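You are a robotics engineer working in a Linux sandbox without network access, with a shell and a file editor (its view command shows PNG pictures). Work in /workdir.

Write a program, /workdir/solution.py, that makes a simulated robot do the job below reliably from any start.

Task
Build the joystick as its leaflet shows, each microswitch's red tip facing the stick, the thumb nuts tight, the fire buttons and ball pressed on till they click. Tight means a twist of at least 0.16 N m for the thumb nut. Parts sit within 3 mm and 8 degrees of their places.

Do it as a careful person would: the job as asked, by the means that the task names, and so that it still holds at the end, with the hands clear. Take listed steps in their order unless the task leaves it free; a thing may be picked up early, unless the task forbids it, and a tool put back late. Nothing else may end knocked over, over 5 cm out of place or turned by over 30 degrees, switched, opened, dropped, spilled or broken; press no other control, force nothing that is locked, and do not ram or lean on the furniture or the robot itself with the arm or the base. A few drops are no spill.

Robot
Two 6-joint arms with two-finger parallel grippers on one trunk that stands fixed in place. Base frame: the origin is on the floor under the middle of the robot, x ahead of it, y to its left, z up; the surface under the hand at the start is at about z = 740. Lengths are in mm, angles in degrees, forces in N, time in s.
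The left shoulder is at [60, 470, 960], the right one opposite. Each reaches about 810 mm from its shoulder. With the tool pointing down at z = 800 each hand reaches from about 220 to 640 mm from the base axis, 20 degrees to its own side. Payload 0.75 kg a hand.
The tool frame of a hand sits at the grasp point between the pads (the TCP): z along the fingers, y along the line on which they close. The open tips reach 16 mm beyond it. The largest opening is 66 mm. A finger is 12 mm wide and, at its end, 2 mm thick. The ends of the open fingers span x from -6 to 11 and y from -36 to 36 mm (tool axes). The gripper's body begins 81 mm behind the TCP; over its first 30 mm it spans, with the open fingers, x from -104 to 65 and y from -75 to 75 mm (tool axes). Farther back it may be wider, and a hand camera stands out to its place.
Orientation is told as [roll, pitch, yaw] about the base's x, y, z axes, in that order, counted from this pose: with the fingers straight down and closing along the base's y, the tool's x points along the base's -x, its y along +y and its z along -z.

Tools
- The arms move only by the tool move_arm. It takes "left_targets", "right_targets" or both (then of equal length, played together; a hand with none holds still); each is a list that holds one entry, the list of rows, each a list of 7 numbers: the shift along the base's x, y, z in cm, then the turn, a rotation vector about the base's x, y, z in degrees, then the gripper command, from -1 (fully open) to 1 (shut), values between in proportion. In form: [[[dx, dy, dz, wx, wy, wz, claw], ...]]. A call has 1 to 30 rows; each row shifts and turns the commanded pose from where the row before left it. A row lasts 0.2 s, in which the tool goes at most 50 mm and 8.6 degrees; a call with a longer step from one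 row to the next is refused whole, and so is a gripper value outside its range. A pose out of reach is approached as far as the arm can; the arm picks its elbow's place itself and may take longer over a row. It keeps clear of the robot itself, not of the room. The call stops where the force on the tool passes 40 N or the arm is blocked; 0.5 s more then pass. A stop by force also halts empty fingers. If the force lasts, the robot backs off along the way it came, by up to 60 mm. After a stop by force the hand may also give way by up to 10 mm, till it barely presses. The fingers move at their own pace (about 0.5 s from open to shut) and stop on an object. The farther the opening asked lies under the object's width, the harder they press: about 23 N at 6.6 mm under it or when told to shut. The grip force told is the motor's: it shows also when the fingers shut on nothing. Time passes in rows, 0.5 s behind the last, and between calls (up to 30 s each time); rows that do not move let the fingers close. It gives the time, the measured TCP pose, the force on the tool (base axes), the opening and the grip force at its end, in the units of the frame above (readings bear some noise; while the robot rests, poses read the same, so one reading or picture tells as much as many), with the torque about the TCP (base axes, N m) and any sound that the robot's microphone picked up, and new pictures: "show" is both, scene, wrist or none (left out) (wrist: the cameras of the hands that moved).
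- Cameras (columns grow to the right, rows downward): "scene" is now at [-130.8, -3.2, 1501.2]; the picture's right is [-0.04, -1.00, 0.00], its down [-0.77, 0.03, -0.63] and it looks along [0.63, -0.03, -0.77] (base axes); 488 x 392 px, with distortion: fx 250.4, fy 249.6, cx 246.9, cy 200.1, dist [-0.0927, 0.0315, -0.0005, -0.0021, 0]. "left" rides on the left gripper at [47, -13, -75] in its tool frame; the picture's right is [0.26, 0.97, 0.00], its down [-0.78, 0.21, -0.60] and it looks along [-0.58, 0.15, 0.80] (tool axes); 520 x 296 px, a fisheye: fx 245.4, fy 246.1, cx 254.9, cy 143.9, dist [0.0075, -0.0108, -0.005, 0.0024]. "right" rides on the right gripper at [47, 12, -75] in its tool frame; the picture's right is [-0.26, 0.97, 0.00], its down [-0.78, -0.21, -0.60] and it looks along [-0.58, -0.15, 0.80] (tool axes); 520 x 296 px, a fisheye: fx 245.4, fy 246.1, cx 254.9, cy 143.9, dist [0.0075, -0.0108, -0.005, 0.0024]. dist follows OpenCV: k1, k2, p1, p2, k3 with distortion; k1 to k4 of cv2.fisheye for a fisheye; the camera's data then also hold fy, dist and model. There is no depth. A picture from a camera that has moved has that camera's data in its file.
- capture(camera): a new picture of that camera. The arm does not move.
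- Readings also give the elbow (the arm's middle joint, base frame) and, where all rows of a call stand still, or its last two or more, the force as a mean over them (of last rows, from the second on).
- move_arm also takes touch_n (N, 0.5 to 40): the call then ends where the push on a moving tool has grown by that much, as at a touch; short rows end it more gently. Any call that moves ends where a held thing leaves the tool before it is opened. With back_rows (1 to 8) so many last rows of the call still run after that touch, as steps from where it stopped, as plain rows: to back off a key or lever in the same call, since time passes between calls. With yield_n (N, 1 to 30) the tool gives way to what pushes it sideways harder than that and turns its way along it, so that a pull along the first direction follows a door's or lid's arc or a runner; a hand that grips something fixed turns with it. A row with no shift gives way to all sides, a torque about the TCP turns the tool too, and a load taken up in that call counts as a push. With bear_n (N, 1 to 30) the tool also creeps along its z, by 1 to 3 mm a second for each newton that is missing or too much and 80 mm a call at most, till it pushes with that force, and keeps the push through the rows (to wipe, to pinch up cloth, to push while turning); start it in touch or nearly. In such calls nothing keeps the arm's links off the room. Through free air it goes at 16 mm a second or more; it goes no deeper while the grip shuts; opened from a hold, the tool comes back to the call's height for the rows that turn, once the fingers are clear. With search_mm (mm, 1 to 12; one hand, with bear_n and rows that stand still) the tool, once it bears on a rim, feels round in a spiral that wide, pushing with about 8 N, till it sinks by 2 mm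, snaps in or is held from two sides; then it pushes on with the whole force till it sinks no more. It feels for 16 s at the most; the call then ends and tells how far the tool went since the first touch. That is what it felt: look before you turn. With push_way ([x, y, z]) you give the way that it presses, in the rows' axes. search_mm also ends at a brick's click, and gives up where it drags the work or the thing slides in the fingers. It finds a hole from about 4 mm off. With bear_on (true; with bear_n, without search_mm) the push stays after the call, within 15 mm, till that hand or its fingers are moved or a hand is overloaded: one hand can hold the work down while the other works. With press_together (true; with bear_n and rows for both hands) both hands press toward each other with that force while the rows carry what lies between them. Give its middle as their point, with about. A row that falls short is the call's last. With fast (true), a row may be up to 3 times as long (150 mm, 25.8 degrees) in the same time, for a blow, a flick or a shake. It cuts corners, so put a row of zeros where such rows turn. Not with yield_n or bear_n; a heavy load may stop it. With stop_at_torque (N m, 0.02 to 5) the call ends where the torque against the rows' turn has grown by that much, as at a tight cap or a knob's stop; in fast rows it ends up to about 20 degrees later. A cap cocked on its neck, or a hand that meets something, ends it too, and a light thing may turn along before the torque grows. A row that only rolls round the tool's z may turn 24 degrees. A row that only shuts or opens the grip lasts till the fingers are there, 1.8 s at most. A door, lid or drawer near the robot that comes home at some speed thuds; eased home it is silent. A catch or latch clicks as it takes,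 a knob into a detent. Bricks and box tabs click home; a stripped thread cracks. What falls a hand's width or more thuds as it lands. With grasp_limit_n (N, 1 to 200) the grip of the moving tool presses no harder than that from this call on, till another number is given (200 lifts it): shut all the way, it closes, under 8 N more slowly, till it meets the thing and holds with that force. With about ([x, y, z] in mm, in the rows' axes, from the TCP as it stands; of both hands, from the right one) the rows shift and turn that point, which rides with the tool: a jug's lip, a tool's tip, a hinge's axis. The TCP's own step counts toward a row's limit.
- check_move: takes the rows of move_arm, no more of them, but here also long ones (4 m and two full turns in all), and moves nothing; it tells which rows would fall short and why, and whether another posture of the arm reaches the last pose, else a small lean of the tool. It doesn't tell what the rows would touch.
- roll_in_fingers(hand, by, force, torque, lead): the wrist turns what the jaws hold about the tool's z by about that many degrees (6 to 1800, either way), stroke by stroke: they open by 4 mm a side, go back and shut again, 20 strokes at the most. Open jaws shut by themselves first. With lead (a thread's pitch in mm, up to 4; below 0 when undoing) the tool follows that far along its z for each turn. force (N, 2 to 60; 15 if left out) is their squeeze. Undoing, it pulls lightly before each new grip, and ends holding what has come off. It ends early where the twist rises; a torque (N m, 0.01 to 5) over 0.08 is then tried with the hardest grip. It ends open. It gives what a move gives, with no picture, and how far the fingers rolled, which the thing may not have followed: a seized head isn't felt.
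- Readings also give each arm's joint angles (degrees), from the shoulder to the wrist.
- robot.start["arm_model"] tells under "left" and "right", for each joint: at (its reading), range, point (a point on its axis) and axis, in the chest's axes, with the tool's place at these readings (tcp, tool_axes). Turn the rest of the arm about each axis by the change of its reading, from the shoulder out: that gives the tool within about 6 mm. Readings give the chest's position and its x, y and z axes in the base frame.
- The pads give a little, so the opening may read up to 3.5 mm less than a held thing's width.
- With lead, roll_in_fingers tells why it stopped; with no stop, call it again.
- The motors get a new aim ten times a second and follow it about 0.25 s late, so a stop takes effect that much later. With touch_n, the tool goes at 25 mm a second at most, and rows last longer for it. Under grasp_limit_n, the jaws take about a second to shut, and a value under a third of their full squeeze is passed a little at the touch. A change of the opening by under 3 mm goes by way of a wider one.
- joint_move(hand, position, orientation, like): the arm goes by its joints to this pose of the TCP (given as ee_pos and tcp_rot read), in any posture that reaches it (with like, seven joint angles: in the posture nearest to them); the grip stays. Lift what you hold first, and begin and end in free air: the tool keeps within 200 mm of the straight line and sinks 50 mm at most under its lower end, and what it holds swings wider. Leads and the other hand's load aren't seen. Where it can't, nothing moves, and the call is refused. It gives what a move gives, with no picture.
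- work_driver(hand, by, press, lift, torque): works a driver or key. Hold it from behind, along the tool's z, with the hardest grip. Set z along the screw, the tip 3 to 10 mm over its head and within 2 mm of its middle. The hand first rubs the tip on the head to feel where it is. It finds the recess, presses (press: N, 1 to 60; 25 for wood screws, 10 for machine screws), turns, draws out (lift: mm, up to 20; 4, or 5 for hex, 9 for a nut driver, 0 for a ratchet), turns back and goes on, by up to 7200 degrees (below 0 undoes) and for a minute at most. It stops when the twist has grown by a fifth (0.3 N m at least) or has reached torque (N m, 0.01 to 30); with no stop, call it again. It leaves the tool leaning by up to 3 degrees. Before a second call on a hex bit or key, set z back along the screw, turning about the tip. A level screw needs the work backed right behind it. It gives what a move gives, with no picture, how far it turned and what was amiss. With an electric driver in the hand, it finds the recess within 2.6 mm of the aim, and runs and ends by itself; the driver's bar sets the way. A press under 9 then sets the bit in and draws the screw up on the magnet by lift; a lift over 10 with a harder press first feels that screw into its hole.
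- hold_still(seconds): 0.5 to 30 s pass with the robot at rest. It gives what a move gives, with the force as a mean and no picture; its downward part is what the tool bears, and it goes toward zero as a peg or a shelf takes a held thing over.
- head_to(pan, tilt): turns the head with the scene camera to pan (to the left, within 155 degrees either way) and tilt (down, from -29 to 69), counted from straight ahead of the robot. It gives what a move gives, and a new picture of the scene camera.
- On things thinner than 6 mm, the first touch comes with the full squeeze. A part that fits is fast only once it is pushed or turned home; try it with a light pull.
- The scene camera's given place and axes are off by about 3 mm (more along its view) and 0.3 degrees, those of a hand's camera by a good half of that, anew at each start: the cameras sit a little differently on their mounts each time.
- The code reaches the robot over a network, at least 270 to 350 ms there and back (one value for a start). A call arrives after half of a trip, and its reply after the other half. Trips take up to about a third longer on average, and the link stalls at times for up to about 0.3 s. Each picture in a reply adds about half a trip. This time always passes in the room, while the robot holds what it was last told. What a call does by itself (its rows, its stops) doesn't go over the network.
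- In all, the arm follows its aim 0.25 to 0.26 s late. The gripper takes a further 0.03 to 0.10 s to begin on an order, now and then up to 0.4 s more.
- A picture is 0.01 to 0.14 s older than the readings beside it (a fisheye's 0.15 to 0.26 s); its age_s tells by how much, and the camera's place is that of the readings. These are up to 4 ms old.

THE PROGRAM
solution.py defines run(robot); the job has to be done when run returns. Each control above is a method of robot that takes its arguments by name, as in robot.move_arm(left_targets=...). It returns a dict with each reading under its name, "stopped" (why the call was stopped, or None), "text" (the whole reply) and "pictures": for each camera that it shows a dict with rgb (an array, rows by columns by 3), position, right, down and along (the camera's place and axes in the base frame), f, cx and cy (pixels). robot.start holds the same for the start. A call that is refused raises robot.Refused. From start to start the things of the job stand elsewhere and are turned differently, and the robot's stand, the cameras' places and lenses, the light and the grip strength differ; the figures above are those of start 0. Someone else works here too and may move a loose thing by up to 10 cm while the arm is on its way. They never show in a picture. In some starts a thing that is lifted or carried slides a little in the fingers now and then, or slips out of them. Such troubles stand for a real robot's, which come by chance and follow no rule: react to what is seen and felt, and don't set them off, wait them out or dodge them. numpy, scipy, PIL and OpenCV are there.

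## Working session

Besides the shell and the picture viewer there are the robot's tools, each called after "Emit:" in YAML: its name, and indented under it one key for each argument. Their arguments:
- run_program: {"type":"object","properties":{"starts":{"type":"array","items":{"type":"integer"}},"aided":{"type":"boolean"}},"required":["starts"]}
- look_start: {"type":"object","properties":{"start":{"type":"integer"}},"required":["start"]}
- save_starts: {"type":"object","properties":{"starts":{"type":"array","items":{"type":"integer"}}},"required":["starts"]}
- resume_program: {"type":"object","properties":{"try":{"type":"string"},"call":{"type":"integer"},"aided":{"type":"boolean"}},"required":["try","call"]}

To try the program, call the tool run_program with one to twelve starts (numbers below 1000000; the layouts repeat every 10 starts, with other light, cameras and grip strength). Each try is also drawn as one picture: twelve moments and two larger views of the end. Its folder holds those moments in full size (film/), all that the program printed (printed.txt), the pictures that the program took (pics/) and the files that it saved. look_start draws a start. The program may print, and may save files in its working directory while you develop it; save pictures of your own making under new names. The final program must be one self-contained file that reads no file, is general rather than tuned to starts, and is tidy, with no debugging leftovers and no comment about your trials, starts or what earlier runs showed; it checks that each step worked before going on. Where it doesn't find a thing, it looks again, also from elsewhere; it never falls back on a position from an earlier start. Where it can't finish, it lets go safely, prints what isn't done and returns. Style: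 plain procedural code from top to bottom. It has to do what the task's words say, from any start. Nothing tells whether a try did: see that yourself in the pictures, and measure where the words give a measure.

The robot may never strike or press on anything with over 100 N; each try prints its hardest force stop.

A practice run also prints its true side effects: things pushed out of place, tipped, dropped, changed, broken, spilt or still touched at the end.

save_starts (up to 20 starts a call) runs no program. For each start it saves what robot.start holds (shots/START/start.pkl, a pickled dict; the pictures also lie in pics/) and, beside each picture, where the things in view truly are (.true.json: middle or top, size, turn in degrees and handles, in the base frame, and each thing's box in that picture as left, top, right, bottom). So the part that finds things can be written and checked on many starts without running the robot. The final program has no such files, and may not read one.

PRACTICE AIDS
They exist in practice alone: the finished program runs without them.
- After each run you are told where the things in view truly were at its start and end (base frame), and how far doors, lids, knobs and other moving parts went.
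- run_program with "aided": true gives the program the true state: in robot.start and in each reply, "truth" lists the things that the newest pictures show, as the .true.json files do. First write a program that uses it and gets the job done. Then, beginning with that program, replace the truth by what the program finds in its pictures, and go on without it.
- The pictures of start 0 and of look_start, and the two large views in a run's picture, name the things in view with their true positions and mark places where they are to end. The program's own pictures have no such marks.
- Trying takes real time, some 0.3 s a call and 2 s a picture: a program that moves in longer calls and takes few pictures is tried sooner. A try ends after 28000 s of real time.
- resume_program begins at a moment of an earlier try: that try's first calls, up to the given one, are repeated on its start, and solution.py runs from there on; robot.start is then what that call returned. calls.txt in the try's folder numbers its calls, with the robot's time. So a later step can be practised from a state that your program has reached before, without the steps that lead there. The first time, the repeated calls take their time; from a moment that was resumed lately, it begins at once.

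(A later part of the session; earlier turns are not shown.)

```bash
cd /workdir && cat src/c_edge.py src/e_sight.py
```

```text
# ------------------------------------------------------------------------- cameras and edge fitting

TABLE_COLOUR = (135, 155, 168)
BLACK, DARK, GREY, CREAM = (52, 50, 52), (15, 15, 15), (85, 82, 83), (205, 195, 175)
STEEL, SHINY, PLATE, BRASS = (170, 170, 170), (141, 140, 139), (125, 122, 128), (150, 140, 90)
RED, ORANGE, YELLOW, WOOD, BLUE = (200, 50, 45), (225, 110, 45), (220, 180, 35), (175, 135, 80), (50, 90, 160)


def project(pic, points):
    """Pixels of points in the base frame."""
    x, y, z = np.moveaxis(apply(inv(pic["pose"]), points), -1, 0)
    k = pic["dist"]
    if pic["model"] == "fisheye":
        r = np.hypot(x, y) + 1e-9
        t = np.minimum(np.arctan2(r, z), 1.5)
        s = t * (1 + k[0] * t**2 + k[1] * t**4 + k[2] * t**6 + k[3] * t**8) / r
        u, v = s * x, s * y
    else:
        x, y = x / np.maximum(z, 1), y / np.maximum(z, 1)
        r2 = x * x + y * y
        s = 1 + k[0] * r2 + k[1] * r2**2 + k[4] * r2**3
        u = s * x + 2 * k[2] * x * y + k[3] * (r2 + 2 * x * x)
        v = s * y + k[2] * (r2 + 2 * y * y) + 2 * k[3] * x * y
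    return np.stack([pic["f"] * u + pic["cx"], pic["fy"] * v + pic["cy"]], -1)


def rays(pic, pixels):
    """Directions, in the base frame, of the rays through pixels."""
    K = np.array([[pic["f"], 0, pic["cx"]], [0, pic["fy"], pic["cy"]], [0, 0, 1]])
    undistort = cv2.fisheye.undistortPoints if pic["model"] == "fisheye" else cv2.undistortPoints
    plane = undistort(np.array(pixels, float).reshape(-1, 1, 2), K, np.array(pic["dist"], float)).reshape(-1, 2)
    return unit(np.c_[plane, np.ones(len(plane))]) @ pic["pose"][:3, :3].T


def sample(image, pixels):
    pixels = pixels.astype(np.float32)
    return cv2.remap(image, pixels[..., 0], pixels[..., 1], cv2.INTER_LINEAR)


def block(x, y, half_x, half_y, z0, z1, colour, hole=None, corner=0.5, weight=1.0):
    return dict(form="block", at=np.array([x, y]), half=np.array([half_x, half_y]), z=(z0, z1),
                colour=colour, hole=hole, corner=corner, weight=weight)


def rod(x, y, radius, z0, z1, colour, hole=None, weight=1.0):
    return dict(form="rod", at=np.array([x, y]), half=radius, z=(z0, z1), colour=colour, hole=hole, weight=weight)


def globe(radius, top, colour):
    return dict(rod(0, 0, radius, 0, top, colour), form="globe", middle=np.array([0, 0, top - radius]))


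def crossing(offset, way, radius):
    """Where rays enter and leave a circle or a sphere about the origin."""
    a, b = (way * way).sum(1) + 1e-12, way @ offset
    disc = b * b - a * (offset @ offset - radius * radius)
    root = np.sqrt(np.maximum(disc, 0))
    return np.where(disc > 0, (-b - root) / a, np.inf), np.where(disc > 0, (-b + root) / a, -np.inf)


def side_span(solid, half, eye, way):
    """Where rays enter and leave a solid, its top and bottom left aside."""
    if solid["form"] == "globe":
        return crossing(eye - solid["middle"], way, half)
    offset = eye[:2] - solid["at"]
    if solid["form"] == "rod":
        return crossing(offset, way[:, :2], half)
    t0, t1 = (-np.array(half) - offset) / way[:, :2], (np.array(half) - offset) / way[:, :2]
    return np.minimum(t0, t1).max(1), np.maximum(t0, t1).min(1)


def cast(pic, bodies, pixels):
    """Range and rough colour that a list of (solids, pose) would show at pixels."""
    ways = rays(pic, pixels)
    depth, colour = np.full(len(ways), np.inf), np.tile(np.array(TABLE_COLOUR, float), (len(ways), 1))
    for solids, T in bodies:
        eye, way = apply(inv(T), pic["pose"][:3, 3]), ways @ T[:3, :3] + 1e-12
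        for s in solids:
            za, zb = (s["z"][0] - eye[2]) / way[:, 2], (s["z"][1] - eye[2]) / way[:, 2]
            face = np.minimum(za, zb)
            t0, t1 = side_span(s, s["half"], eye, way)
            t0, t1 = np.maximum(t0, face), np.minimum(t1, np.maximum(za, zb))
            if s["hole"] is not None:
                h0, h1 = side_span(s, s["hole"], eye, way)
                t0 = np.where((h0 < t0) & (t0 < h1), h1, t0)
            hit = (t0 < t1) & (t0 > 0) & (t0 < depth)
            depth[hit] = t0[hit]
            colour[hit] = np.where(t0[hit] == face[hit], 1.0, 0.8 if s["form"] == "globe" else 0.5)[:, None] * s["colour"]
    return depth, colour


def segment(a, b, step):
    a, b = np.array(a, float), np.array(b, float)
    count = max(1, int(norm(b - a) / step))
    return a + (b - a) * ((np.arange(count) + 0.5) / count)[:, None], np.tile(unit(b - a), (count, 1))


def circle(middle, radius, step, u=(1, 0, 0), v=(0, 1, 0)):
    a = np.linspace(0, 2 * np.pi, max(8, int(6.3 * radius / step)), endpoint=False)[:, None]
    return middle + radius * (np.cos(a) * u + np.sin(a) * v), np.cos(a) * v - np.sin(a) * u


def edges_of(solid, eye, step):
    """Runs of points and directions along the edges of a solid, as seen from eye."""
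    (x, y), (z0, z1), size = solid["at"], solid["z"], solid["half"]
    if solid["form"] == "globe":
        to_eye = eye - solid["middle"]
        part, u = (size / norm(to_eye)) ** 2, unit(np.cross(to_eye, (1, 0.3, 0)))
        return [circle(solid["middle"] + part * to_eye, size * np.sqrt(1 - part), step, u, unit(np.cross(to_eye, u)))]
    runs = []
    for half in [size] if solid["hole"] is None else [size, solid["hole"]]:
        for z in (z1, z0) if z1 - z0 > 1.5 else (z1,):
            if solid["form"] == "rod":
                runs.append(circle((x, y, z), half, step))
                continue
            (hx, hy), c = half, solid["corner"]
            for k in (-1, 1):
                runs.append(segment((x - hx + c, y + k * hy, z), (x + hx - c, y + k * hy, z), step))
                runs.append(segment((x + k * hx, y - hy + c, z), (x + k * hx, y + hy - c, z), step))
    if solid["form"] == "rod":
        dx, dy = eye[:2] - (x, y)
        angles = np.arctan2(dy, dx) + np.arccos(min(1.0, size / (np.hypot(dx, dy) + 1e-9))) * np.array([-1, 1])
        sides = size * np.c_[np.cos(angles), np.sin(angles)]
    else:
        sides = size * np.array([(1, 1), (1, -1), (-1, 1), (-1, -1)]) if solid["corner"] < 1 else []
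    if z1 - z0 >= 3:
        runs += [segment((x + dx, y + dy, z0 + 0.7), (x + dx, y + dy, z1 - 0.7), step) for dx, dy in sides]
    return runs


def normals(pic, points, ways):
    return unit(project(pic, points + 0.1 * ways) - project(pic, points))[:, ::-1] * (1, -1)


def visible_edges(pic, solids, T, others, step):
    """Edge points that a picture should show, with their weight, normal and expected change of colour."""
    eye = pic["pose"][:3, 3]
    runs = [(p, d, np.full(len(p), s["weight"])) for s in solids if s["weight"] for p, d in edges_of(s, apply(inv(T), eye), step)]
    points, ways, weight = (np.concatenate(column) for column in zip(*runs))
    keep = sample(pic["free"], project(pic, apply(T, points))[None])[0] == 255
    if keep.sum() < 8:
        return None
    points, ways, weight, X = points[keep], ways[keep], weight[keep], apply(T, points[keep])
    uv, across = project(pic, X), normals(pic, X, ways @ T[:3, :3].T)
    depth, colour = cast(pic, [(solids, T), *others], np.vstack([uv + k * across for k in (-0.2, 0.2, -1.6, 1.6)]))
    depth, colour = depth.reshape(4, -1), colour.reshape(4, -1, 3)
    change, away = colour[1] - colour[0], np.linalg.norm(X - eye, axis=1)
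    contrast = np.linalg.norm(change, axis=1)
    grazing = (ways[:, 2] != 0) * 3.0
    seen = (np.abs(depth[:2] - away).min(0) < 0.012 * away + grazing) & (contrast > 25)
    crowded = np.linalg.norm(colour[3] - colour[2] - change, axis=1) > 0.35 * contrast
    shiny = (colour[:2] == SHINY).all(2).any(0) & (colour[:2].mean(2).min(0) > 75)
    shiny |= np.isclose(unit(colour[:2]) @ unit(np.array(BRASS)), 1).any(0)
    if seen.sum() < 8:
        return None
    return points[seen], (weight * np.where(crowded, 0.25, 1.0))[seen], across[seen], unit(change[seen]), shiny[seen]


def contrasts(steps, change, shiny):
    """How well steps of colour match the expected change; on shiny metal any step does."""
    return np.where(shiny[:, None], np.linalg.norm(steps, axis=2), np.einsum("nsc,nc->ns", steps, change))


def find_edges(pic, uv, across, change, shiny, reach):
    """How far along its normal each expected edge truly lies (pixels), and how strong it is."""
    s = np.arange(-reach - 1, reach + 1.01, 0.5)
    profile = sample(pic["smooth"], uv[:, None] + across[:, None] * s[None, :, None])
    slope = contrasts(profile[:, 2:] - profile[:, :-2], change, shiny)
    peak = (slope[:, 1:-1] >= slope[:, :-2]) & (slope[:, 1:-1] >= slope[:, 2:])
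    score = peak * np.sqrt(np.maximum(slope[:, 1:-1], 0)) * np.exp(-0.5 * (s[2:-2] / (0.8 * reach)) ** 2)
    i, n = score.argmax(1) + 1, np.arange(len(uv))
    a, b, c = slope[n, i - 1], slope[n, i], slope[n, i + 1]
    return s[i + 1] + 0.25 * np.clip((a - c) / np.minimum(a - 2 * b + c, -1e-6), -1, 1), np.where(score.max(1) > 0, b, 0)


def fit(pic, solids, guess, doubt, reaches=(8, 5, 3, 2, 2), others=(), pivot=(0, 0, 0)):
    """Refine a pose by the edges in a picture. Doubt is how far the guess may be off, in its own axes about the pivot.

    Gives the pose, the share of the expected edges that were found, and the information that they carry."""
    T, hinge = guess, frame(pivot)
    step = max(1.0, max(np.max(s["half"]) for s in solids) / 40)
    for reach in reaches:
        edges = visible_edges(pic, solids, T, others, step)
        if edges is None:
            return guess, 0.0, np.zeros((6, 6))
        points, weight, across, change, shiny = edges
        uv = project(pic, apply(T, points))
        shift, strength = find_edges(pic, uv, across, change, shiny, reach)
        nudged = [apply(T @ hinge @ frame(e[:3], e[3:]), points - pivot) for e in 0.05 * np.eye(6)]
        J = ((project(pic, np.array(nudged)) - uv) * across).sum(2).T / 0.05
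        off, stiff, x = six(inv(guess @ hinge) @ T @ hinge), np.diag(1 / np.square(doubt)), np.zeros(6)
        trust = weight * np.clip((strength - 3) / 12, 0, 1) / max(0.6, 0.2 * reach) ** 2
        for scale in np.geomspace(reach, max(0.6, 0.18 * reach), 6):
            weighted = J.T * trust / (1 + ((shift - J @ x) / scale) ** 2) ** 2
            x = np.linalg.solve(weighted @ J + stiff, weighted @ shift - stiff @ off)
        T = T @ hinge @ frame(x[:3], x[3:]) @ inv(hinge)
    return T, (weight * (strength > 5) * (np.abs(shift - J @ x) < 0.9)).sum() / weight.sum(), weighted @ J


# --------------------------------------------------------------------------------- finding things

# A finger's outline in the tool frame, y counted from its inner face: back edge, tip, far edge.
FINGER_EDGES = [((14.5, 15.5, -15.5), (8.6, 3.1, 13.9)), ((7.6, 0, 15.85), (0.8, -0.1, 15.65)), ((-2.2, 0.15, 13.4), (-19.3, 4.9, -34.4))]


def finger_points(width, side):
    """Points on the outside of a finger's blade, of its knuckle and of its root."""
    blade = [(x, y, 16 - d) for d in (0, 4, 9, 16, 25, 35, 45, 55, 68)
             for x, y in ((9.5 + 0.2 * d, 0), (8.1 + 0.2 * d, 2 + 0.43 * d), (-1.1 - 0.27 * d, 0), (-1.1 - 0.3 * d, 2 + 0.3 * d))]
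    knuckle = [(x, y, z) for x, z in ((17, -36), (25, -41), (28.5, -50), (27, -60), (10, -60)) for y in (1, 14, 28)]
    root = [(x, y, z) for x, z in ((27, -56), (28, -75), (5, -75), (-20, -60)) for y in (0, 14, 33)]
    return [(np.array(piece, float) + (0, width / 2, 0)) * (1, side, 1) for piece in (blade, knuckle, root)]


def develop(camera):
    """The newest picture of a camera, with its true pose and a mask of what the fingers leave free."""
    pic = dict(now["reply"]["pictures"][camera])
    u, _, v = np.linalg.svd(np.array([pic["right"], pic["down"], pic["along"]], float).T)
    pic["pose"] = frame(pic["position"])
    pic["pose"][:3, :3] = u @ v
    pic["smooth"] = cv2.GaussianBlur(pic["rgb"].astype(np.float32), (0, 0), 0.6)
    free = np.full(pic["rgb"].shape[:2], 255, np.uint8)
    if camera in HANDS:
        mount = arms[camera].setdefault("mount", inv(read_pose(camera)) @ pic["pose"])
        pic["pose"], pic["width"], pic["joints"] = tool(camera) @ mount, opening(camera), read_joints(camera)
        rows, columns = np.indices(free.shape)
        free[np.hypot(columns - pic["cx"], rows - pic["cy"]) > 250] = 0
        for piece in finger_points(pic["width"], -1) + finger_points(pic["width"], 1):
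            cv2.fillConvexPoly(free, cv2.convexHull(project(pic, apply(tool(camera), piece)).round().astype(np.int32)), 0)
    pic["free"] = cv2.erode(free, np.ones((5, 5), np.uint8), borderValue=0)
    return pic


def snap(hand):
    """Let the hand come to rest and take a picture with its camera."""
    call("move_arm", **{hand + "_targets": [[[0, 0, 0, 0, 0, 0, arms[hand]["claw"]]]]}, show="wrist")
    return develop(hand)


def fit_mount(hand, pics):
    """Correct the camera's place on the hand by where the fingers' edges show."""
    points, ways = (np.concatenate(column) for column in zip(*[segment(a, b, 2.0) for a, b in FINGER_EDGES]))
    shift = np.zeros(3)
    for reach in (14, 10, 6, 3, 2, 2):
        rows = []
        for pic in pics:
            T = pic["pose"] @ inv(arms[hand]["mount"])
            for side in (-1, 1):
                X = apply(T, (points + (0, pic["width"] / 2, 0)) * (1, side, 1) - shift)
                uv, across = project(pic, X), normals(pic, X, ways * (-side, -1, -side) @ T[:3, :3].T)
                off, strength = find_edges(pic, uv, across, np.full(X.shape, 0.577), np.zeros(len(X), bool), reach)
                J = np.array([((project(pic, X - 0.05 * axis) - uv) * across).sum(1) / 0.05 for axis in T[:3, :3].T]).T
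                rows.append(np.c_[J, off][(strength > 25) & (uv[:, 1] < 290)])
        rows = np.vstack(rows)
        shift += least_squares(lambda x: np.r_[rows[:, :3] @ x - rows[:, 3], 0.3 * (shift + x)], np.zeros(3),
                               loss="cauchy", f_scale=max(0.5, reach / 5)).x
    arms[hand]["mount"] = frame(shift) @ arms[hand]["mount"]


def top_view(pic, corner, size, cell):
    """A picture laid flat on the table, with masks of what differs from the bare table in brightness, redness or blueness."""
    X, Y = np.indices(np.round(np.array(size) / cell).astype(int)) * cell + np.reshape(corner, (2, 1, 1))
    uv = project(pic, np.stack([X, Y, np.full(X.shape, TABLE + 6)], -1))
    seen = sample(pic["free"], uv) == 255
    if seen.sum() < 100:
        raise Trouble("the place is out of sight")
    r, g, b = np.moveaxis(np.log(sample(pic["smooth"], uv) + 10), -1, 0)
    tone = np.stack([(r + g + b) / 3, r - g, b - g], -1)
    tone -= np.median(tone[seen & (b - r >= np.percentile((b - r)[seen], 60))], 0)
    box = (int(60 / cell) | 1,) * 2
    for limit in (0.3, 0.2):
        bare = (seen & (np.hypot(tone[..., 1], tone[..., 2]) < 0.045) & (np.abs(tone[..., 0]) < limit)).astype(np.float32)
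        tone -= cv2.blur(cv2.blur(tone * bare[..., None], box), box) / (cv2.blur(cv2.blur(bare, box), box)[..., None] + 0.02)
    light, red, blue = np.moveaxis(cv2.GaussianBlur(tone, (0, 0), 1.2 / cell), -1, 0)
    odd = np.hypot(np.hypot(red, blue) / 0.065, light / np.where(light > 0, 0.2, 0.5))
    masks = dict(any=odd > 1, plain=odd > 1.7, dark=(light < -0.45) & (np.hypot(red, blue) < 0.25),
                 vivid=np.hypot(red, blue) > 0.22, yellow=blue + red < -0.5)
    return dict(corner=np.array(corner), cell=cell, seen=seen, tone=tone, masks={name: m & seen for name, m in masks.items()})


def blobs_in(view, hidden=np.False_):
    """The patches of a top view, each with its place, direction and looks."""
    blobs = []
    for mask in (mask & ~hidden for mask in view["masks"].values()):
        contours, nesting = cv2.findContours(mask.astype(np.uint8), cv2.RETR_CCOMP, cv2.CHAIN_APPROX_NONE)
        for i, contour in enumerate(contours):
            if nesting[0, i, 3] >= 0 or not 100 < cv2.contourArea(contour) * view["cell"] ** 2 < 50000:
                continue
            tone = view["tone"][cv2.drawContours(np.zeros(mask.shape, np.uint8), [contour], 0, 1, -1) > 0]
            strength = np.linalg.norm(tone * (0.5, 1, 1), axis=1)
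            at, sides, angle = cv2.minAreaRect((contour[:, 0, ::-1] * view["cell"] + view["corner"]).astype(np.float32))
            looks = np.r_[np.log(np.sort(sides)[::-1] + view["cell"]), np.median(tone[strength >= np.median(strength)], 0)]
            blobs.append(dict(at=np.array(at), yaw=angle + 90 * (sides[1] > sides[0]), looks=looks))
    return blobs


# Length, width, brightness, redness and blueness of each thing in a top view (of the cover: its boss), and how much they vary.
LOOKS = dict(
    case=((198, 124, -0.9, 0.08, -0.04), (0.07, 0.1, 0.25, 0.08, 0.08)),
    cover=((51, 44, -0.95, 0.1, -0.05), (0.14, 0.11, 0.3, 0.06, 0.06)),
    gate=((110, 34, -0.15, 0.28, -1.15), (0.12, 0.3, 0.4, 0.15, 0.25)),
    bush=((28, 24, -0.62, -0.24, 0.33), (0.25, 0.25, 0.3, 0.1, 0.11)),
    switch=((35, 22, -0.58, 0.08, -0.02), (0.15, 0.18, 0.18, 0.05, 0.05)),
    nut=((34, 29, -0.2, 0.16, -0.31), (0.2, 0.15, 0.3, 0.06, 0.09)),
    button=((52, 38, -0.35, 0.62, -0.5), (0.25, 0.2, 0.3, 0.13, 0.16)),
    washer=((39, 38, 0.13, 0.12, -0.11), (0.11, 0.11, 0.13, 0.05, 0.06)),
    ball=((50, 43, -0.62, 1.15, -0.07), (0.2, 0.15, 0.25, 0.25, 0.12)),
)


def unlikeness(kind, blob):
    usual, spread = LOOKS[kind]
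    return float(np.square((blob["looks"] - np.r_[np.log(usual[:2]), usual[2:]]) / spread).sum())


def slide(pic, solids, guess, radius, others):
    """Shift a guess sideways to where its edges match the picture best. Gives the match and the pose."""
    size = max(np.max(s["half"]) for s in solids)
    edges = visible_edges(pic, solids, guess, others, max(1.5, size / 16))
    if edges is None:
        return -1.0, guess
    points, weight, across, change, shiny = edges
    middle, eye = apply(guess, points.mean(0)), pic["pose"][:3, 3]
    reach = radius * pic["f"] / norm(middle - eye)
    shifts = np.mgrid[-reach:reach:1.5, -reach:reach:1.5].reshape(2, -1).T
    shifts = shifts[np.linalg.norm(shifts, axis=1) < reach]
    uv = project(pic, apply(guess, points))[:, None] + shifts
    soft = cv2.GaussianBlur(pic["smooth"], (0, 0), 0.8 if size < 30 else 1.4)
    slope = contrasts(sample(soft, uv + across[:, None]) - sample(soft, uv - across[:, None]), change, shiny)
    votes = np.tanh(slope / np.where(shiny[:, None], 50, 25)) * (sample(pic["free"], uv) == 255)
    match = weight @ votes / (weight.sum() + 10) - 0.08 * (np.linalg.norm(shifts, axis=1) / reach) ** 2
    way = rays(pic, project(pic, middle) + shifts[match.argmax()])[0]
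    return match.max(), frame(eye + way * (middle[2] - eye[2]) / way[2] - middle) @ guess


def locate(pic, solids, guesses, radius, doubt, others=()):
    """Like fit, for a thing that lies within a radius of one of several guesses."""
    ranked = sorted((slide(pic, solids, T, radius, others) for T in guesses), key=lambda found: -found[0])
    return max((fit(pic, solids, T, doubt, (7, 5, 3, 2, 2), others) for _, T in ranked[:3]), key=lambda found: found[1])
```

```bash
cd /workdir && wc -l src/*.py && cat src/j_fit.py
```

```text
   75 src/a_pose.py
  225 src/b_arm.py
  199 src/c_edge.py
  100 src/d_things.py
  142 src/e_sight.py
  224 src/f_room.py
  125 src/g_plan.py
  203 src/h_take.py
  150 src/i_setup.py
  149 src/j_fit.py
  159 src/k_finish.py
  134 src/l_job.py
 1885 total
# ------------------------------------------------------------------------------------- fitting a part

STROKE = 220.0   # how far the wrist turns a nut at a time


def see_case(hand, pic, seat):
    """Correct the case's pose, most of all about a seat, by a picture."""
    held = arms[hand]["held"]
    others = [(SOLIDS[held["kind"]], tool(hand) @ held["pose"])] if held else []
    guess = flat(*known["case"][:2, 3], TABLE, yaw_of(known["case"]))
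    T, quality, _ = fit(pic, assembly(), guess, (3, 3, 0.8 if is_built("cover") else 1.5, 0.4, 0.4, 2), (8, 5, 3, 2, 2), others, seat[:3, 3])
    if quality < (0.35 if is_built("cover") else 0.45):
        lose_case()
    known["case"] = T


def over(hand, seat, height):
    """The tool pose that has the held part at a height above its seat."""
    return known["case"] @ flat(0, 0, height) @ seat @ inv(arms[hand]["held"]["pose"])


def part_error(hand, seat):
    """Where the held part is from its seat, in the case's axes."""
    return (inv(known["case"]) @ tool(hand) @ arms[hand]["held"]["pose"])[:3, 3] - seat[:3, 3]


def look_down(hand, seat):
    check_grip(hand)
    pic = snap(hand)
    see_held(hand, pic)
    held = arms[hand]["held"]
    if held["kind"] != "cover":
        see_case(hand, pic, seat)
    if "floor" in held:
        known["case"] = raised(known["case"], height_of(hand, seat) - (tool(hand) @ held["gripped"])[2, 3] + held["floor"])


def swung(hand, q, drop):
    """Joint angles after the shoulder alone has lowered the tool. While the other joints rest, they cannot jerk it aside."""
    return q - np.eye(6)[1] * drop / jacobian(hand, q, TIP)[2, 1]


def wrist_turns(hand, q, error, point):
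    """The turns of the wrist's joints that, with a swing of the shoulder, shift a point and yaw the tool as wanted."""
    return np.r_[0, 0, 0, np.linalg.solve(jacobian(hand, q, point)[np.ix_([0, 1, 2, 5], [1, 3, 4, 5])], error)[1:]]


def amends(hand, goal):
    point, T = arms[hand]["held"]["pose"][:3, 3], tool(hand)
    yaw = 0 if arms[hand]["held"]["kind"] in ROUND else turn_of(goal @ inv(T))[2]
    return wrist_turns(hand, joints(hand), np.r_[apply(goal, point) - apply(T, point), yaw], point)


def line_up(hand, goal):
    """Turn the wrist's joints till a swing of the shoulder would bring the held part to where it is in the goal pose."""
    for _ in range(3):
        change = amends(hand, goal)
        change *= np.abs(change) > [1, 1, 1, 0.17, 0.15, 0.5]
        if change.any():
            step_to(hand, joints(hand) + change)


def height_of(hand, seat):
    return part_error(hand, seat)[2]


def sink(hand, seat, floor):
    """Lower the held part to a height over its seat, gently at first and faster while it follows. Tells how high it stays."""
    stride, stalls = 3.5, 0
    while stalls < 2 and height_of(hand, seat) > floor + 0.7:
        height = height_of(hand, seat)
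        glide(hand, over(hand, seat, max(height - stride, floor - 2)), pace=0.15, free=False)
        stride, stalls = (min(2 * stride, 12), 0) if height - height_of(hand, seat) > 1.2 else (4.5, stalls + 1)
    return height_of(hand, seat)


def rub(hand, seat, radius, push):
    """Slide the held part round in a spiral about its seat's middle, bearing on it lightly."""
    held = arms[hand]["held"]
    size = np.abs(HULL[held["kind"]][:, :2]).max()
    middle = swung(hand, joints(hand) + amends(hand, over(hand, seat, height_of(hand, seat))), push)
    grown = np.sqrt(np.linspace(0.02, 1, 26))
    spiral = [np.r_[radius * k * spin(2, 1080 * k)[:2, 0], 0, 25 / size * k * np.sin(i * 1.1)] for i, k in enumerate(grown)]
    step_to(hand, [middle + wrist_turns(hand, middle, offset, held["pose"][:3, 3]) for offset in spiral] + [middle], free=False)


def feel_floor(hand, seat):
    """Set the held nut on the cover beside its stud: the step into its thread is too small to be told without this level."""
    held, beside = arms[hand]["held"], flat(0, 23) @ seat
    glide(hand, over(hand, beside, 14))
    glide(hand, over(hand, beside, 3), pace=0.15)
    for _ in range(4):
        height = height_of(hand, beside)
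        step_to(hand, swung(hand, joints(hand), 3.5), pace=0.1, free=False)
        if height - height_of(hand, beside) < 1.5:
            break
    held["floor"] = (tool(hand) @ held["gripped"])[2, 3]
    known["case"] = raised(known["case"], height_of(hand, beside))
    glide(hand, over(hand, beside, 17), pace=0.2)
    glide(hand, over(hand, seat, 17))


def start_thread(hand, seat):
    """Turn the held nut on its stud. If it does not sink, it is turned back. Tells whether it has caught."""
    roll = joints(hand)[5]
    step_to(hand, np.r_[swung(hand, joints(hand), 1.5)[:5], min(roll + STROKE, 160)], free=False)
    if height_of(hand, seat) < STEPS["nut"]["home"]:
        return True
    step_to(hand, np.r_[joints(hand)[:5], roll], free=False)
    return False


def push_in(hand, seat, radius):
    """Lower a part that has begun to go in. Tells whether it is home."""
    kind = arms[hand]["held"]["kind"]
    entry, home, release = (STEPS[kind][name] for name in ("entry", "home", "release"))
    for tries in range(3):
        if sink(hand, seat, release) < home + tries * (entry - home) / 5:
            return True
        if kind == "button":   # more pushing would tip it over
            raise Trouble("the button is cocked in its hole")
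        rub(hand, seat, radius, 2.5)
    return False


def enter(hand, seat):
    """Feel about the seat's middle till the held part goes in."""
    kind = arms[hand]["held"]["kind"]
    entry = STEPS[kind]["entry"]
    for radius in (1.2, 1.6, 2.2, 1.4, 2.6):
        for _ in range(3):
            step_to(hand, swung(hand, solve(hand, over(hand, seat, entry)), -5.5), pace=0.2)
            look_down(hand, seat)
            if norm(part_error(hand, seat)[:2]) < 4 and 2 < height_of(hand, seat) - entry < 10:
                break
        line_up(hand, over(hand, seat, entry))
        step_to(hand, swung(hand, joints(hand), height_of(hand, seat) - entry + 2), pace=0.1, free=False)
        for push in (2.5, 3.0):
            if height_of(hand, seat) > entry - 1.4:
                rub(hand, seat, radius, push)
        check_grip(hand)
        if kind == "nut":
            if height_of(hand, seat) < entry - 0.4 and start_thread(hand, seat):
                return
        elif height_of(hand, seat) < entry - 1.1 and push_in(hand, seat, radius):
            return
    raise Trouble(f"the {kind} does not go in")
```

```bash
cd /workdir && cat src/k_finish.py src/l_job.py
```

```text
# ------------------------------------------------------------------------- bringing a part home

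TIGHT = 0.19   # the twist, in N m, that a nut is tightened to


def look_again(hand):
    """Take a picture of the part that was let go last, from where the fingers rose to."""
    goal = solve(hand, known["case"] @ now["unchecked"]["view"])
    if norm((forward(hand, goal) - tool(hand))[:3, 3]) > 12:
        travel(hand, goal, margin=4)
    elif abs(goal[5] - joints(hand)[5]) > 5:
        step_to(hand, np.r_[joints(hand)[:5], goal[5]])
    if opening(hand) < 39:
        set_fingers(hand, 60)
    return snap(hand)


def see_fitted(hand):
    """The pose, counted from its seat, of the part that was let go last; None if it is not to be seen there."""
    (kind, seat), pic = built[-1], look_again(hand)
    see_case(hand, pic, seat)
    home, others = known["case"] @ seat, [body for i, body in enumerate(bodies()) if i != len(built)]
    T, quality, _ = fit(pic, SOLIDS[kind], home, (1, 1, 2, 1, 1, 1), (6, 4, 3, 2, 2), others)
    for lift in (2, 6):
        askew, better, _ = fit(pic, SOLIDS[kind], raised(home, lift), (4, 4, 3, 15, 15, 8), (10, 8, 6, 4, 3, 2, 2), others)
        if better > quality + 0.1:
            T, quality = askew, better - 0.1
    return inv(home) @ T if quality > 0.7 * GOOD_FIT[kind] else None


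def touch_top(hand, point):
    """Set the shut fingertips on a point from above."""
    poses = np.array([flat(*point, yaw) @ FINGERS_DOWN @ frame(-np.array(TIP)) for yaw in ANY_TURN])
    cost = pose_costs(hand, raised(poses, 4), 0, 3, -2, extra=np.abs(solve(hand, poses)[:, 5] - joints(hand)[5]) / 100)
    if not np.isfinite(cost.min()):
        raise Trouble("a part in the case is out of reach")
    goal = poses[cost.argmin()]
    if built[-1][0] in ("gate", "cover", "washer"):
        glide(hand, raised(tool(hand), 30))
    glide(hand, raised(tool(hand), max(0, goal[2, 3] + 12 - tool(hand)[2, 3])))
    arms[hand]["claw"] = 1.0
    travel(hand, solve(hand, raised(goal, 7)), margin=2)
    settle(hand, raised(goal, 7))
    glide(hand, raised(goal, -2.5), pace=0.1, free=False)


def bear(hand, force):
    """Push straight down with about that force."""
    q = joints(hand)
    step_to(hand, q - 0.0573 * force * SOFTNESS * jacobian(hand, q, TIP)[2], pace=0.15, free=False)


def tamp(hand, pose):
    """Set the fingers on the highest spot of a part that lies askew, and stir it toward the middle of its seat."""
    kind, seat = built[-1]
    points = apply(known["case"] @ seat @ pose, HULL[kind] * (0.7, 0.7, 1))
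    touch_top(hand, points[points[:, 2].argmax()])
    middle, there = swung(hand, joints(hand), 2.5), -(known["case"] @ seat)[:2, :2] @ pose[:2, 3]
    spots = [there * k for k in np.linspace(0, 1, 6)] + [there + 1.6 * spin(2, angle)[:2, 0] for angle in range(0, 720, 40)] + [there]
    step_to(hand, [middle + wrist_turns(hand, middle, np.r_[spot, 0, 0], TIP) for spot in spots], free=False)
    bear(hand, 5)
    glide(hand, raised(tool(hand), 30), pace=0.3)


def press_till_click(hand):
    """Push harder and harder on what is under the fingers, till it clicks."""
    for force in (6, 11, 16, 21, 26):
        if not now["clicks"]:
            bear(hand, force)


def grip_nut(hand, seat, height, offset):
    """Look at the nut on its stud, take the case to lie under it, and grip it at an offset from the wrist's axis."""
    home, pic = known["case"] @ seat, look_again(hand)
    T, quality, _ = locate(pic, SOLIDS["nut"], [raised(home, height)], 14, (4, 4, 1.5, 0.5, 0.5, 1), bodies()[:len(built)])
    if quality < 0.7 * GOOD_FIT["nut"]:
        if see_fitted(hand) is None:
            built.pop()
            now["unchecked"] = None
        raise Trouble("the nut is not where it was")
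    known["case"] = flat(*(T - home)[:2, 3]) @ known["case"]
    turned, quality, _ = fit(pic, assembly(), known["case"], (0.3, 0.3, 0.1, 0.1, 0.1, 3), pivot=seat[:3, 3])
    known["case"] = turned if quality > 0.35 else known["case"]
    goal = flat(*T[:2, 3], T[2, 3] + 23.5, yaw_of(tool(hand) @ FINGERS_DOWN)) @ FINGERS_DOWN @ flat(-offset, 0)
    glide(hand, raised(goal, 0.5), pace=0.2)
    settle(hand, goal, 0.6, (0, 0, 12), 2)
    set_fingers(hand, 0)
    step_to(hand, swung(hand, joints(hand), 1.0), free=False)
    return T[2, 3] - home[2, 3]


def roll(hand, angle, step, **options):
    """Turn the wrist by an angle, so much in each row. Tells whether it came to the end."""
    return drive(hand, [arms[hand]["command"] + np.eye(6)[5] * turn for turn in np.arange(step, angle + 0.1, step)], **options)


def screw_down(hand, seat):
    """Turn the nut down in long strokes, and then in short ones till two of them have been stopped by a twist of TIGHT."""
    state = now["unchecked"]
    for _ in range(25):
        if sum(state["stops"]) >= 2 and state["height"] < 1:
            return
        state["height"] = grip_nut(hand, seat, state["height"], TIP[0] if state["seated"] else 0.8)
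        if state["seated"]:
            state["seated"] = not roll(hand, 36, 3, stop_at_torque=TIGHT if len(state["stops"]) < 3 else 0.165)
            state["stops"].append(state["seated"])
            state["view"] = state["view"] @ flat(0, 0, 0, 9)   # the next grip meets the nut's corners otherwise
            if state["seated"]:
                roll(hand, 14, 2)
        else:
            state["seated"] = not roll(hand, min(STROKE, 165 - joints(hand)[5]), 8, stop_at_torque=0.1)
        step_to(hand, joints(hand), free=False)
        let_go(hand, 42, 18)
    raise Trouble("the nut does not get tight")


def take_back(hand, pose):
    """Grip the part that was let go last as it was held, and lift it off its seat."""
    (kind, seat), held = built[-1], now["unchecked"]["held"]
    spot, yaw = apply(inv(held["pose"]), TIP), 0 if kind in ROUND else yaw_of(pose)
    goal = known["case"] @ seat @ flat(*apply(pose, spot), yaw) @ frame(-spot) @ inv(held["pose"])
    set_fingers(hand, held["way"]["width"] + STEPS[kind]["gap"] / 2 + 3)
    glide(hand, raised(goal, 14))
    settle(hand, raised(goal, 14))
    glide(hand, goal, pace=0.1, free=False)
    built.pop()
    now["unchecked"] = None
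    grip(hand, kind, held["way"], held["pose"], 15)


def bring_home(hand):
    """Check the part that was let go last, and screw, press or tamp it till it sits as it should."""
    kind, seat = built[-1]
    aside, above = (3.5, 9) if kind == "shaft" else (2.5, 2.5)
    if kind == "nut":
        screw_down(hand, seat)
    for tries in range(5):
        pose = see_fitted(hand)
        if pose is None:
            if now["unchecked"].setdefault("missed", tries) < tries:
                built.pop()
                now["unchecked"] = None
                raise Trouble(f"the {kind} is not on its seat")
            now["unchecked"]["view"] = now["unchecked"]["view"] @ frame((-12, 0, -8))
        elif kind in ("button", "ball") and not now["clicks"]:
            touch_top(hand, apply(known["case"] @ seat @ pose, (0, 0, HULL[kind][:, 2].max())))
            press_till_click(hand)
            glide(hand, raised(tool(hand), 25), pace=0.3)
        elif kind in ("nut", "button", "ball") or (norm(pose[:2, 3]) < aside and pose[2, 3] < above and tilt_of(pose) < 7):
            now["unchecked"] = None
            return
        elif tries < 3 and kind != "shaft":
            tamp(hand, pose)
        else:
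            take_back(hand, pose)
            break
    raise Trouble(f"the {kind} does not sit as it should")


# ------------------------------------------------------------------------------------- the whole job

PATIENCE = 7   # how many mishaps a step may have


def holder():
    return next((hand for hand in HANDS if arms[hand]["held"]), None)


def fetch(kind):
    """Take a part in a grip that fits it into the case. If it lies where no such grip is to be had, it is laid elsewhere first."""
    seats, near = free_seats(kind), (300, 0)
    for tries in range(5):
        if tries or is_built("cover"):
            get_bearings()
        T = known["rest"] @ SHAFT_ON_REST if kind == "shaft" else find(kind, near)
        plan = plan_direct(kind, T, seats)
        if plan["cost"] < (np.inf if kind == "shaft" else 7):
            break
        if kind == "shaft":
            raise Trouble("the shaft is out of reach")
        near = shift(kind, T)[:2, 3]
    else:
        raise Trouble(f"there is no way to fit the {kind}")
    if kind == "cover":   # it will hide the case, which is therefore looked at now, from the same posture
        park(OTHER[plan["hand"]])
        travel(plan["hand"], solve(plan["hand"], raised(known["case"] @ seats[0], 18) @ plan["grip"]))
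        see_case(plan["hand"], snap(plan["hand"]), seats[0])
    take(plan)


def put_in(hand):
    """Carry the held part over its seat, feel it in and let it go."""
    held = arms[hand]["held"]
    kind = held["kind"]
    turned, costs = seat_costs(hand, kind, free_seats(kind), inv(held["pose"])[None])
    if not np.isfinite(costs.min()):
        raise Trouble(f"the {kind} cannot be fitted as it is held")
    seat = turned[costs.argmin()]
    park(OTHER[hand])
    travel(hand, solve(hand, over(hand, seat, STEPS[kind]["clear"])))
    look_down(hand, seat)
    now["clicks"] = 0
    if kind == "nut":
        feel_floor(hand, seat)
    enter(hand, seat)
    if kind in ("button", "ball"):
        press_till_click(hand)
    rise = 66 if kind == "shaft" else 20 if kind == "nut" else 30
    view, height = raised(inv(known["case"]) @ over(hand, seat, STEPS[kind]["release"]), rise), height_of(hand, seat)
    built.append((kind, seat))
    now["unchecked"] = dict(hand=hand, held=held, view=view, height=height, seated=False, stops=[])
    let_go(hand, opening(hand) + STEPS[kind]["gap"], rise)


def build_in(kind):
    """Build in the next part of a kind, going on from where the last try ended. Tells whether all of that kind are in."""
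    if not now["unchecked"]:
        if not holder():
            if not is_built("cover") and not bring_case():
                return False
            fetch(kind)
        put_in(holder())
    bring_home(now["unchecked"]["hand"])
    return not len(free_seats(kind))


def put_away(hand):
    """Lay the held thing on a free place; the shaft goes back on its rest."""
    held = arms[hand]["held"]
    kind = held["kind"]
    if kind == "shaft" and "rest" in known:
        places, costs = known["rest"] @ SHAFT_ON_REST @ TURNS[kind], 0.0
    else:
        places, costs = free_places(kind)
    if not len(places):
        raise Trouble(f"there is no room to lay the {kind} down")
    lay_down(hand, places[pose_costs(hand, places @ inv(held["pose"]), held["way"]["opening"], 10, -20, kind, costs).argmin()])
    now[kind + " taken"] = kind != "shaft"


def recover(trouble):
    """After a mishap, look over the table again. Unless only the case was lost, a held part is laid down to be taken anew."""
    print(f"Trying again, as {trouble}.")
    if holder() and arms[holder()]["held"]["kind"] == "case":
        put_away(holder())
    case_lost = "case" not in known
    get_bearings()
    hand = holder()
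    if hand:
        check_grip(hand)
        if arms[hand]["held"]["kind"] != "shaft" and (not case_lost or arms[hand]["held"]["kind"] == "cover"):
            put_away(hand)


def persist(action, *arguments):
    """Repeat an action till it tells that it is done, and put up with some mishaps."""
    trouble, mishaps = None, 0
    for _ in range(30):
        try:
            if trouble:
                recover(trouble)
            trouble = None
            if action(*arguments):
                return
        except Trouble as mishap:
            trouble, mishaps = mishap, mishaps + 1
            if mishaps > PATIENCE:
                break
    raise trouble or Trouble("a step does not come to an end")


def stand_clear():
    """Lay down what is held and take both hands away."""
    for hand in HANDS:
        try:
            if arms[hand]["held"]:
                put_away(hand)
            park(hand)
        except Trouble as trouble:
            print(f"The {hand} hand is not clear: {trouble}.")


def run(robot):
    try:
        wake_up(robot)
        persist(get_ready)
        for kind in STEPS:
            persist(build_in, kind)
        print("The joystick is built.")
    except Trouble as trouble:
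        left = [kind for kind in STEPS if len(free_seats(kind)) or (now["unchecked"] and built[-1][0] == kind)]
        print(f"Stopped, as {trouble}. Not done: {', '.join(left)}.")
    stand_clear()
```

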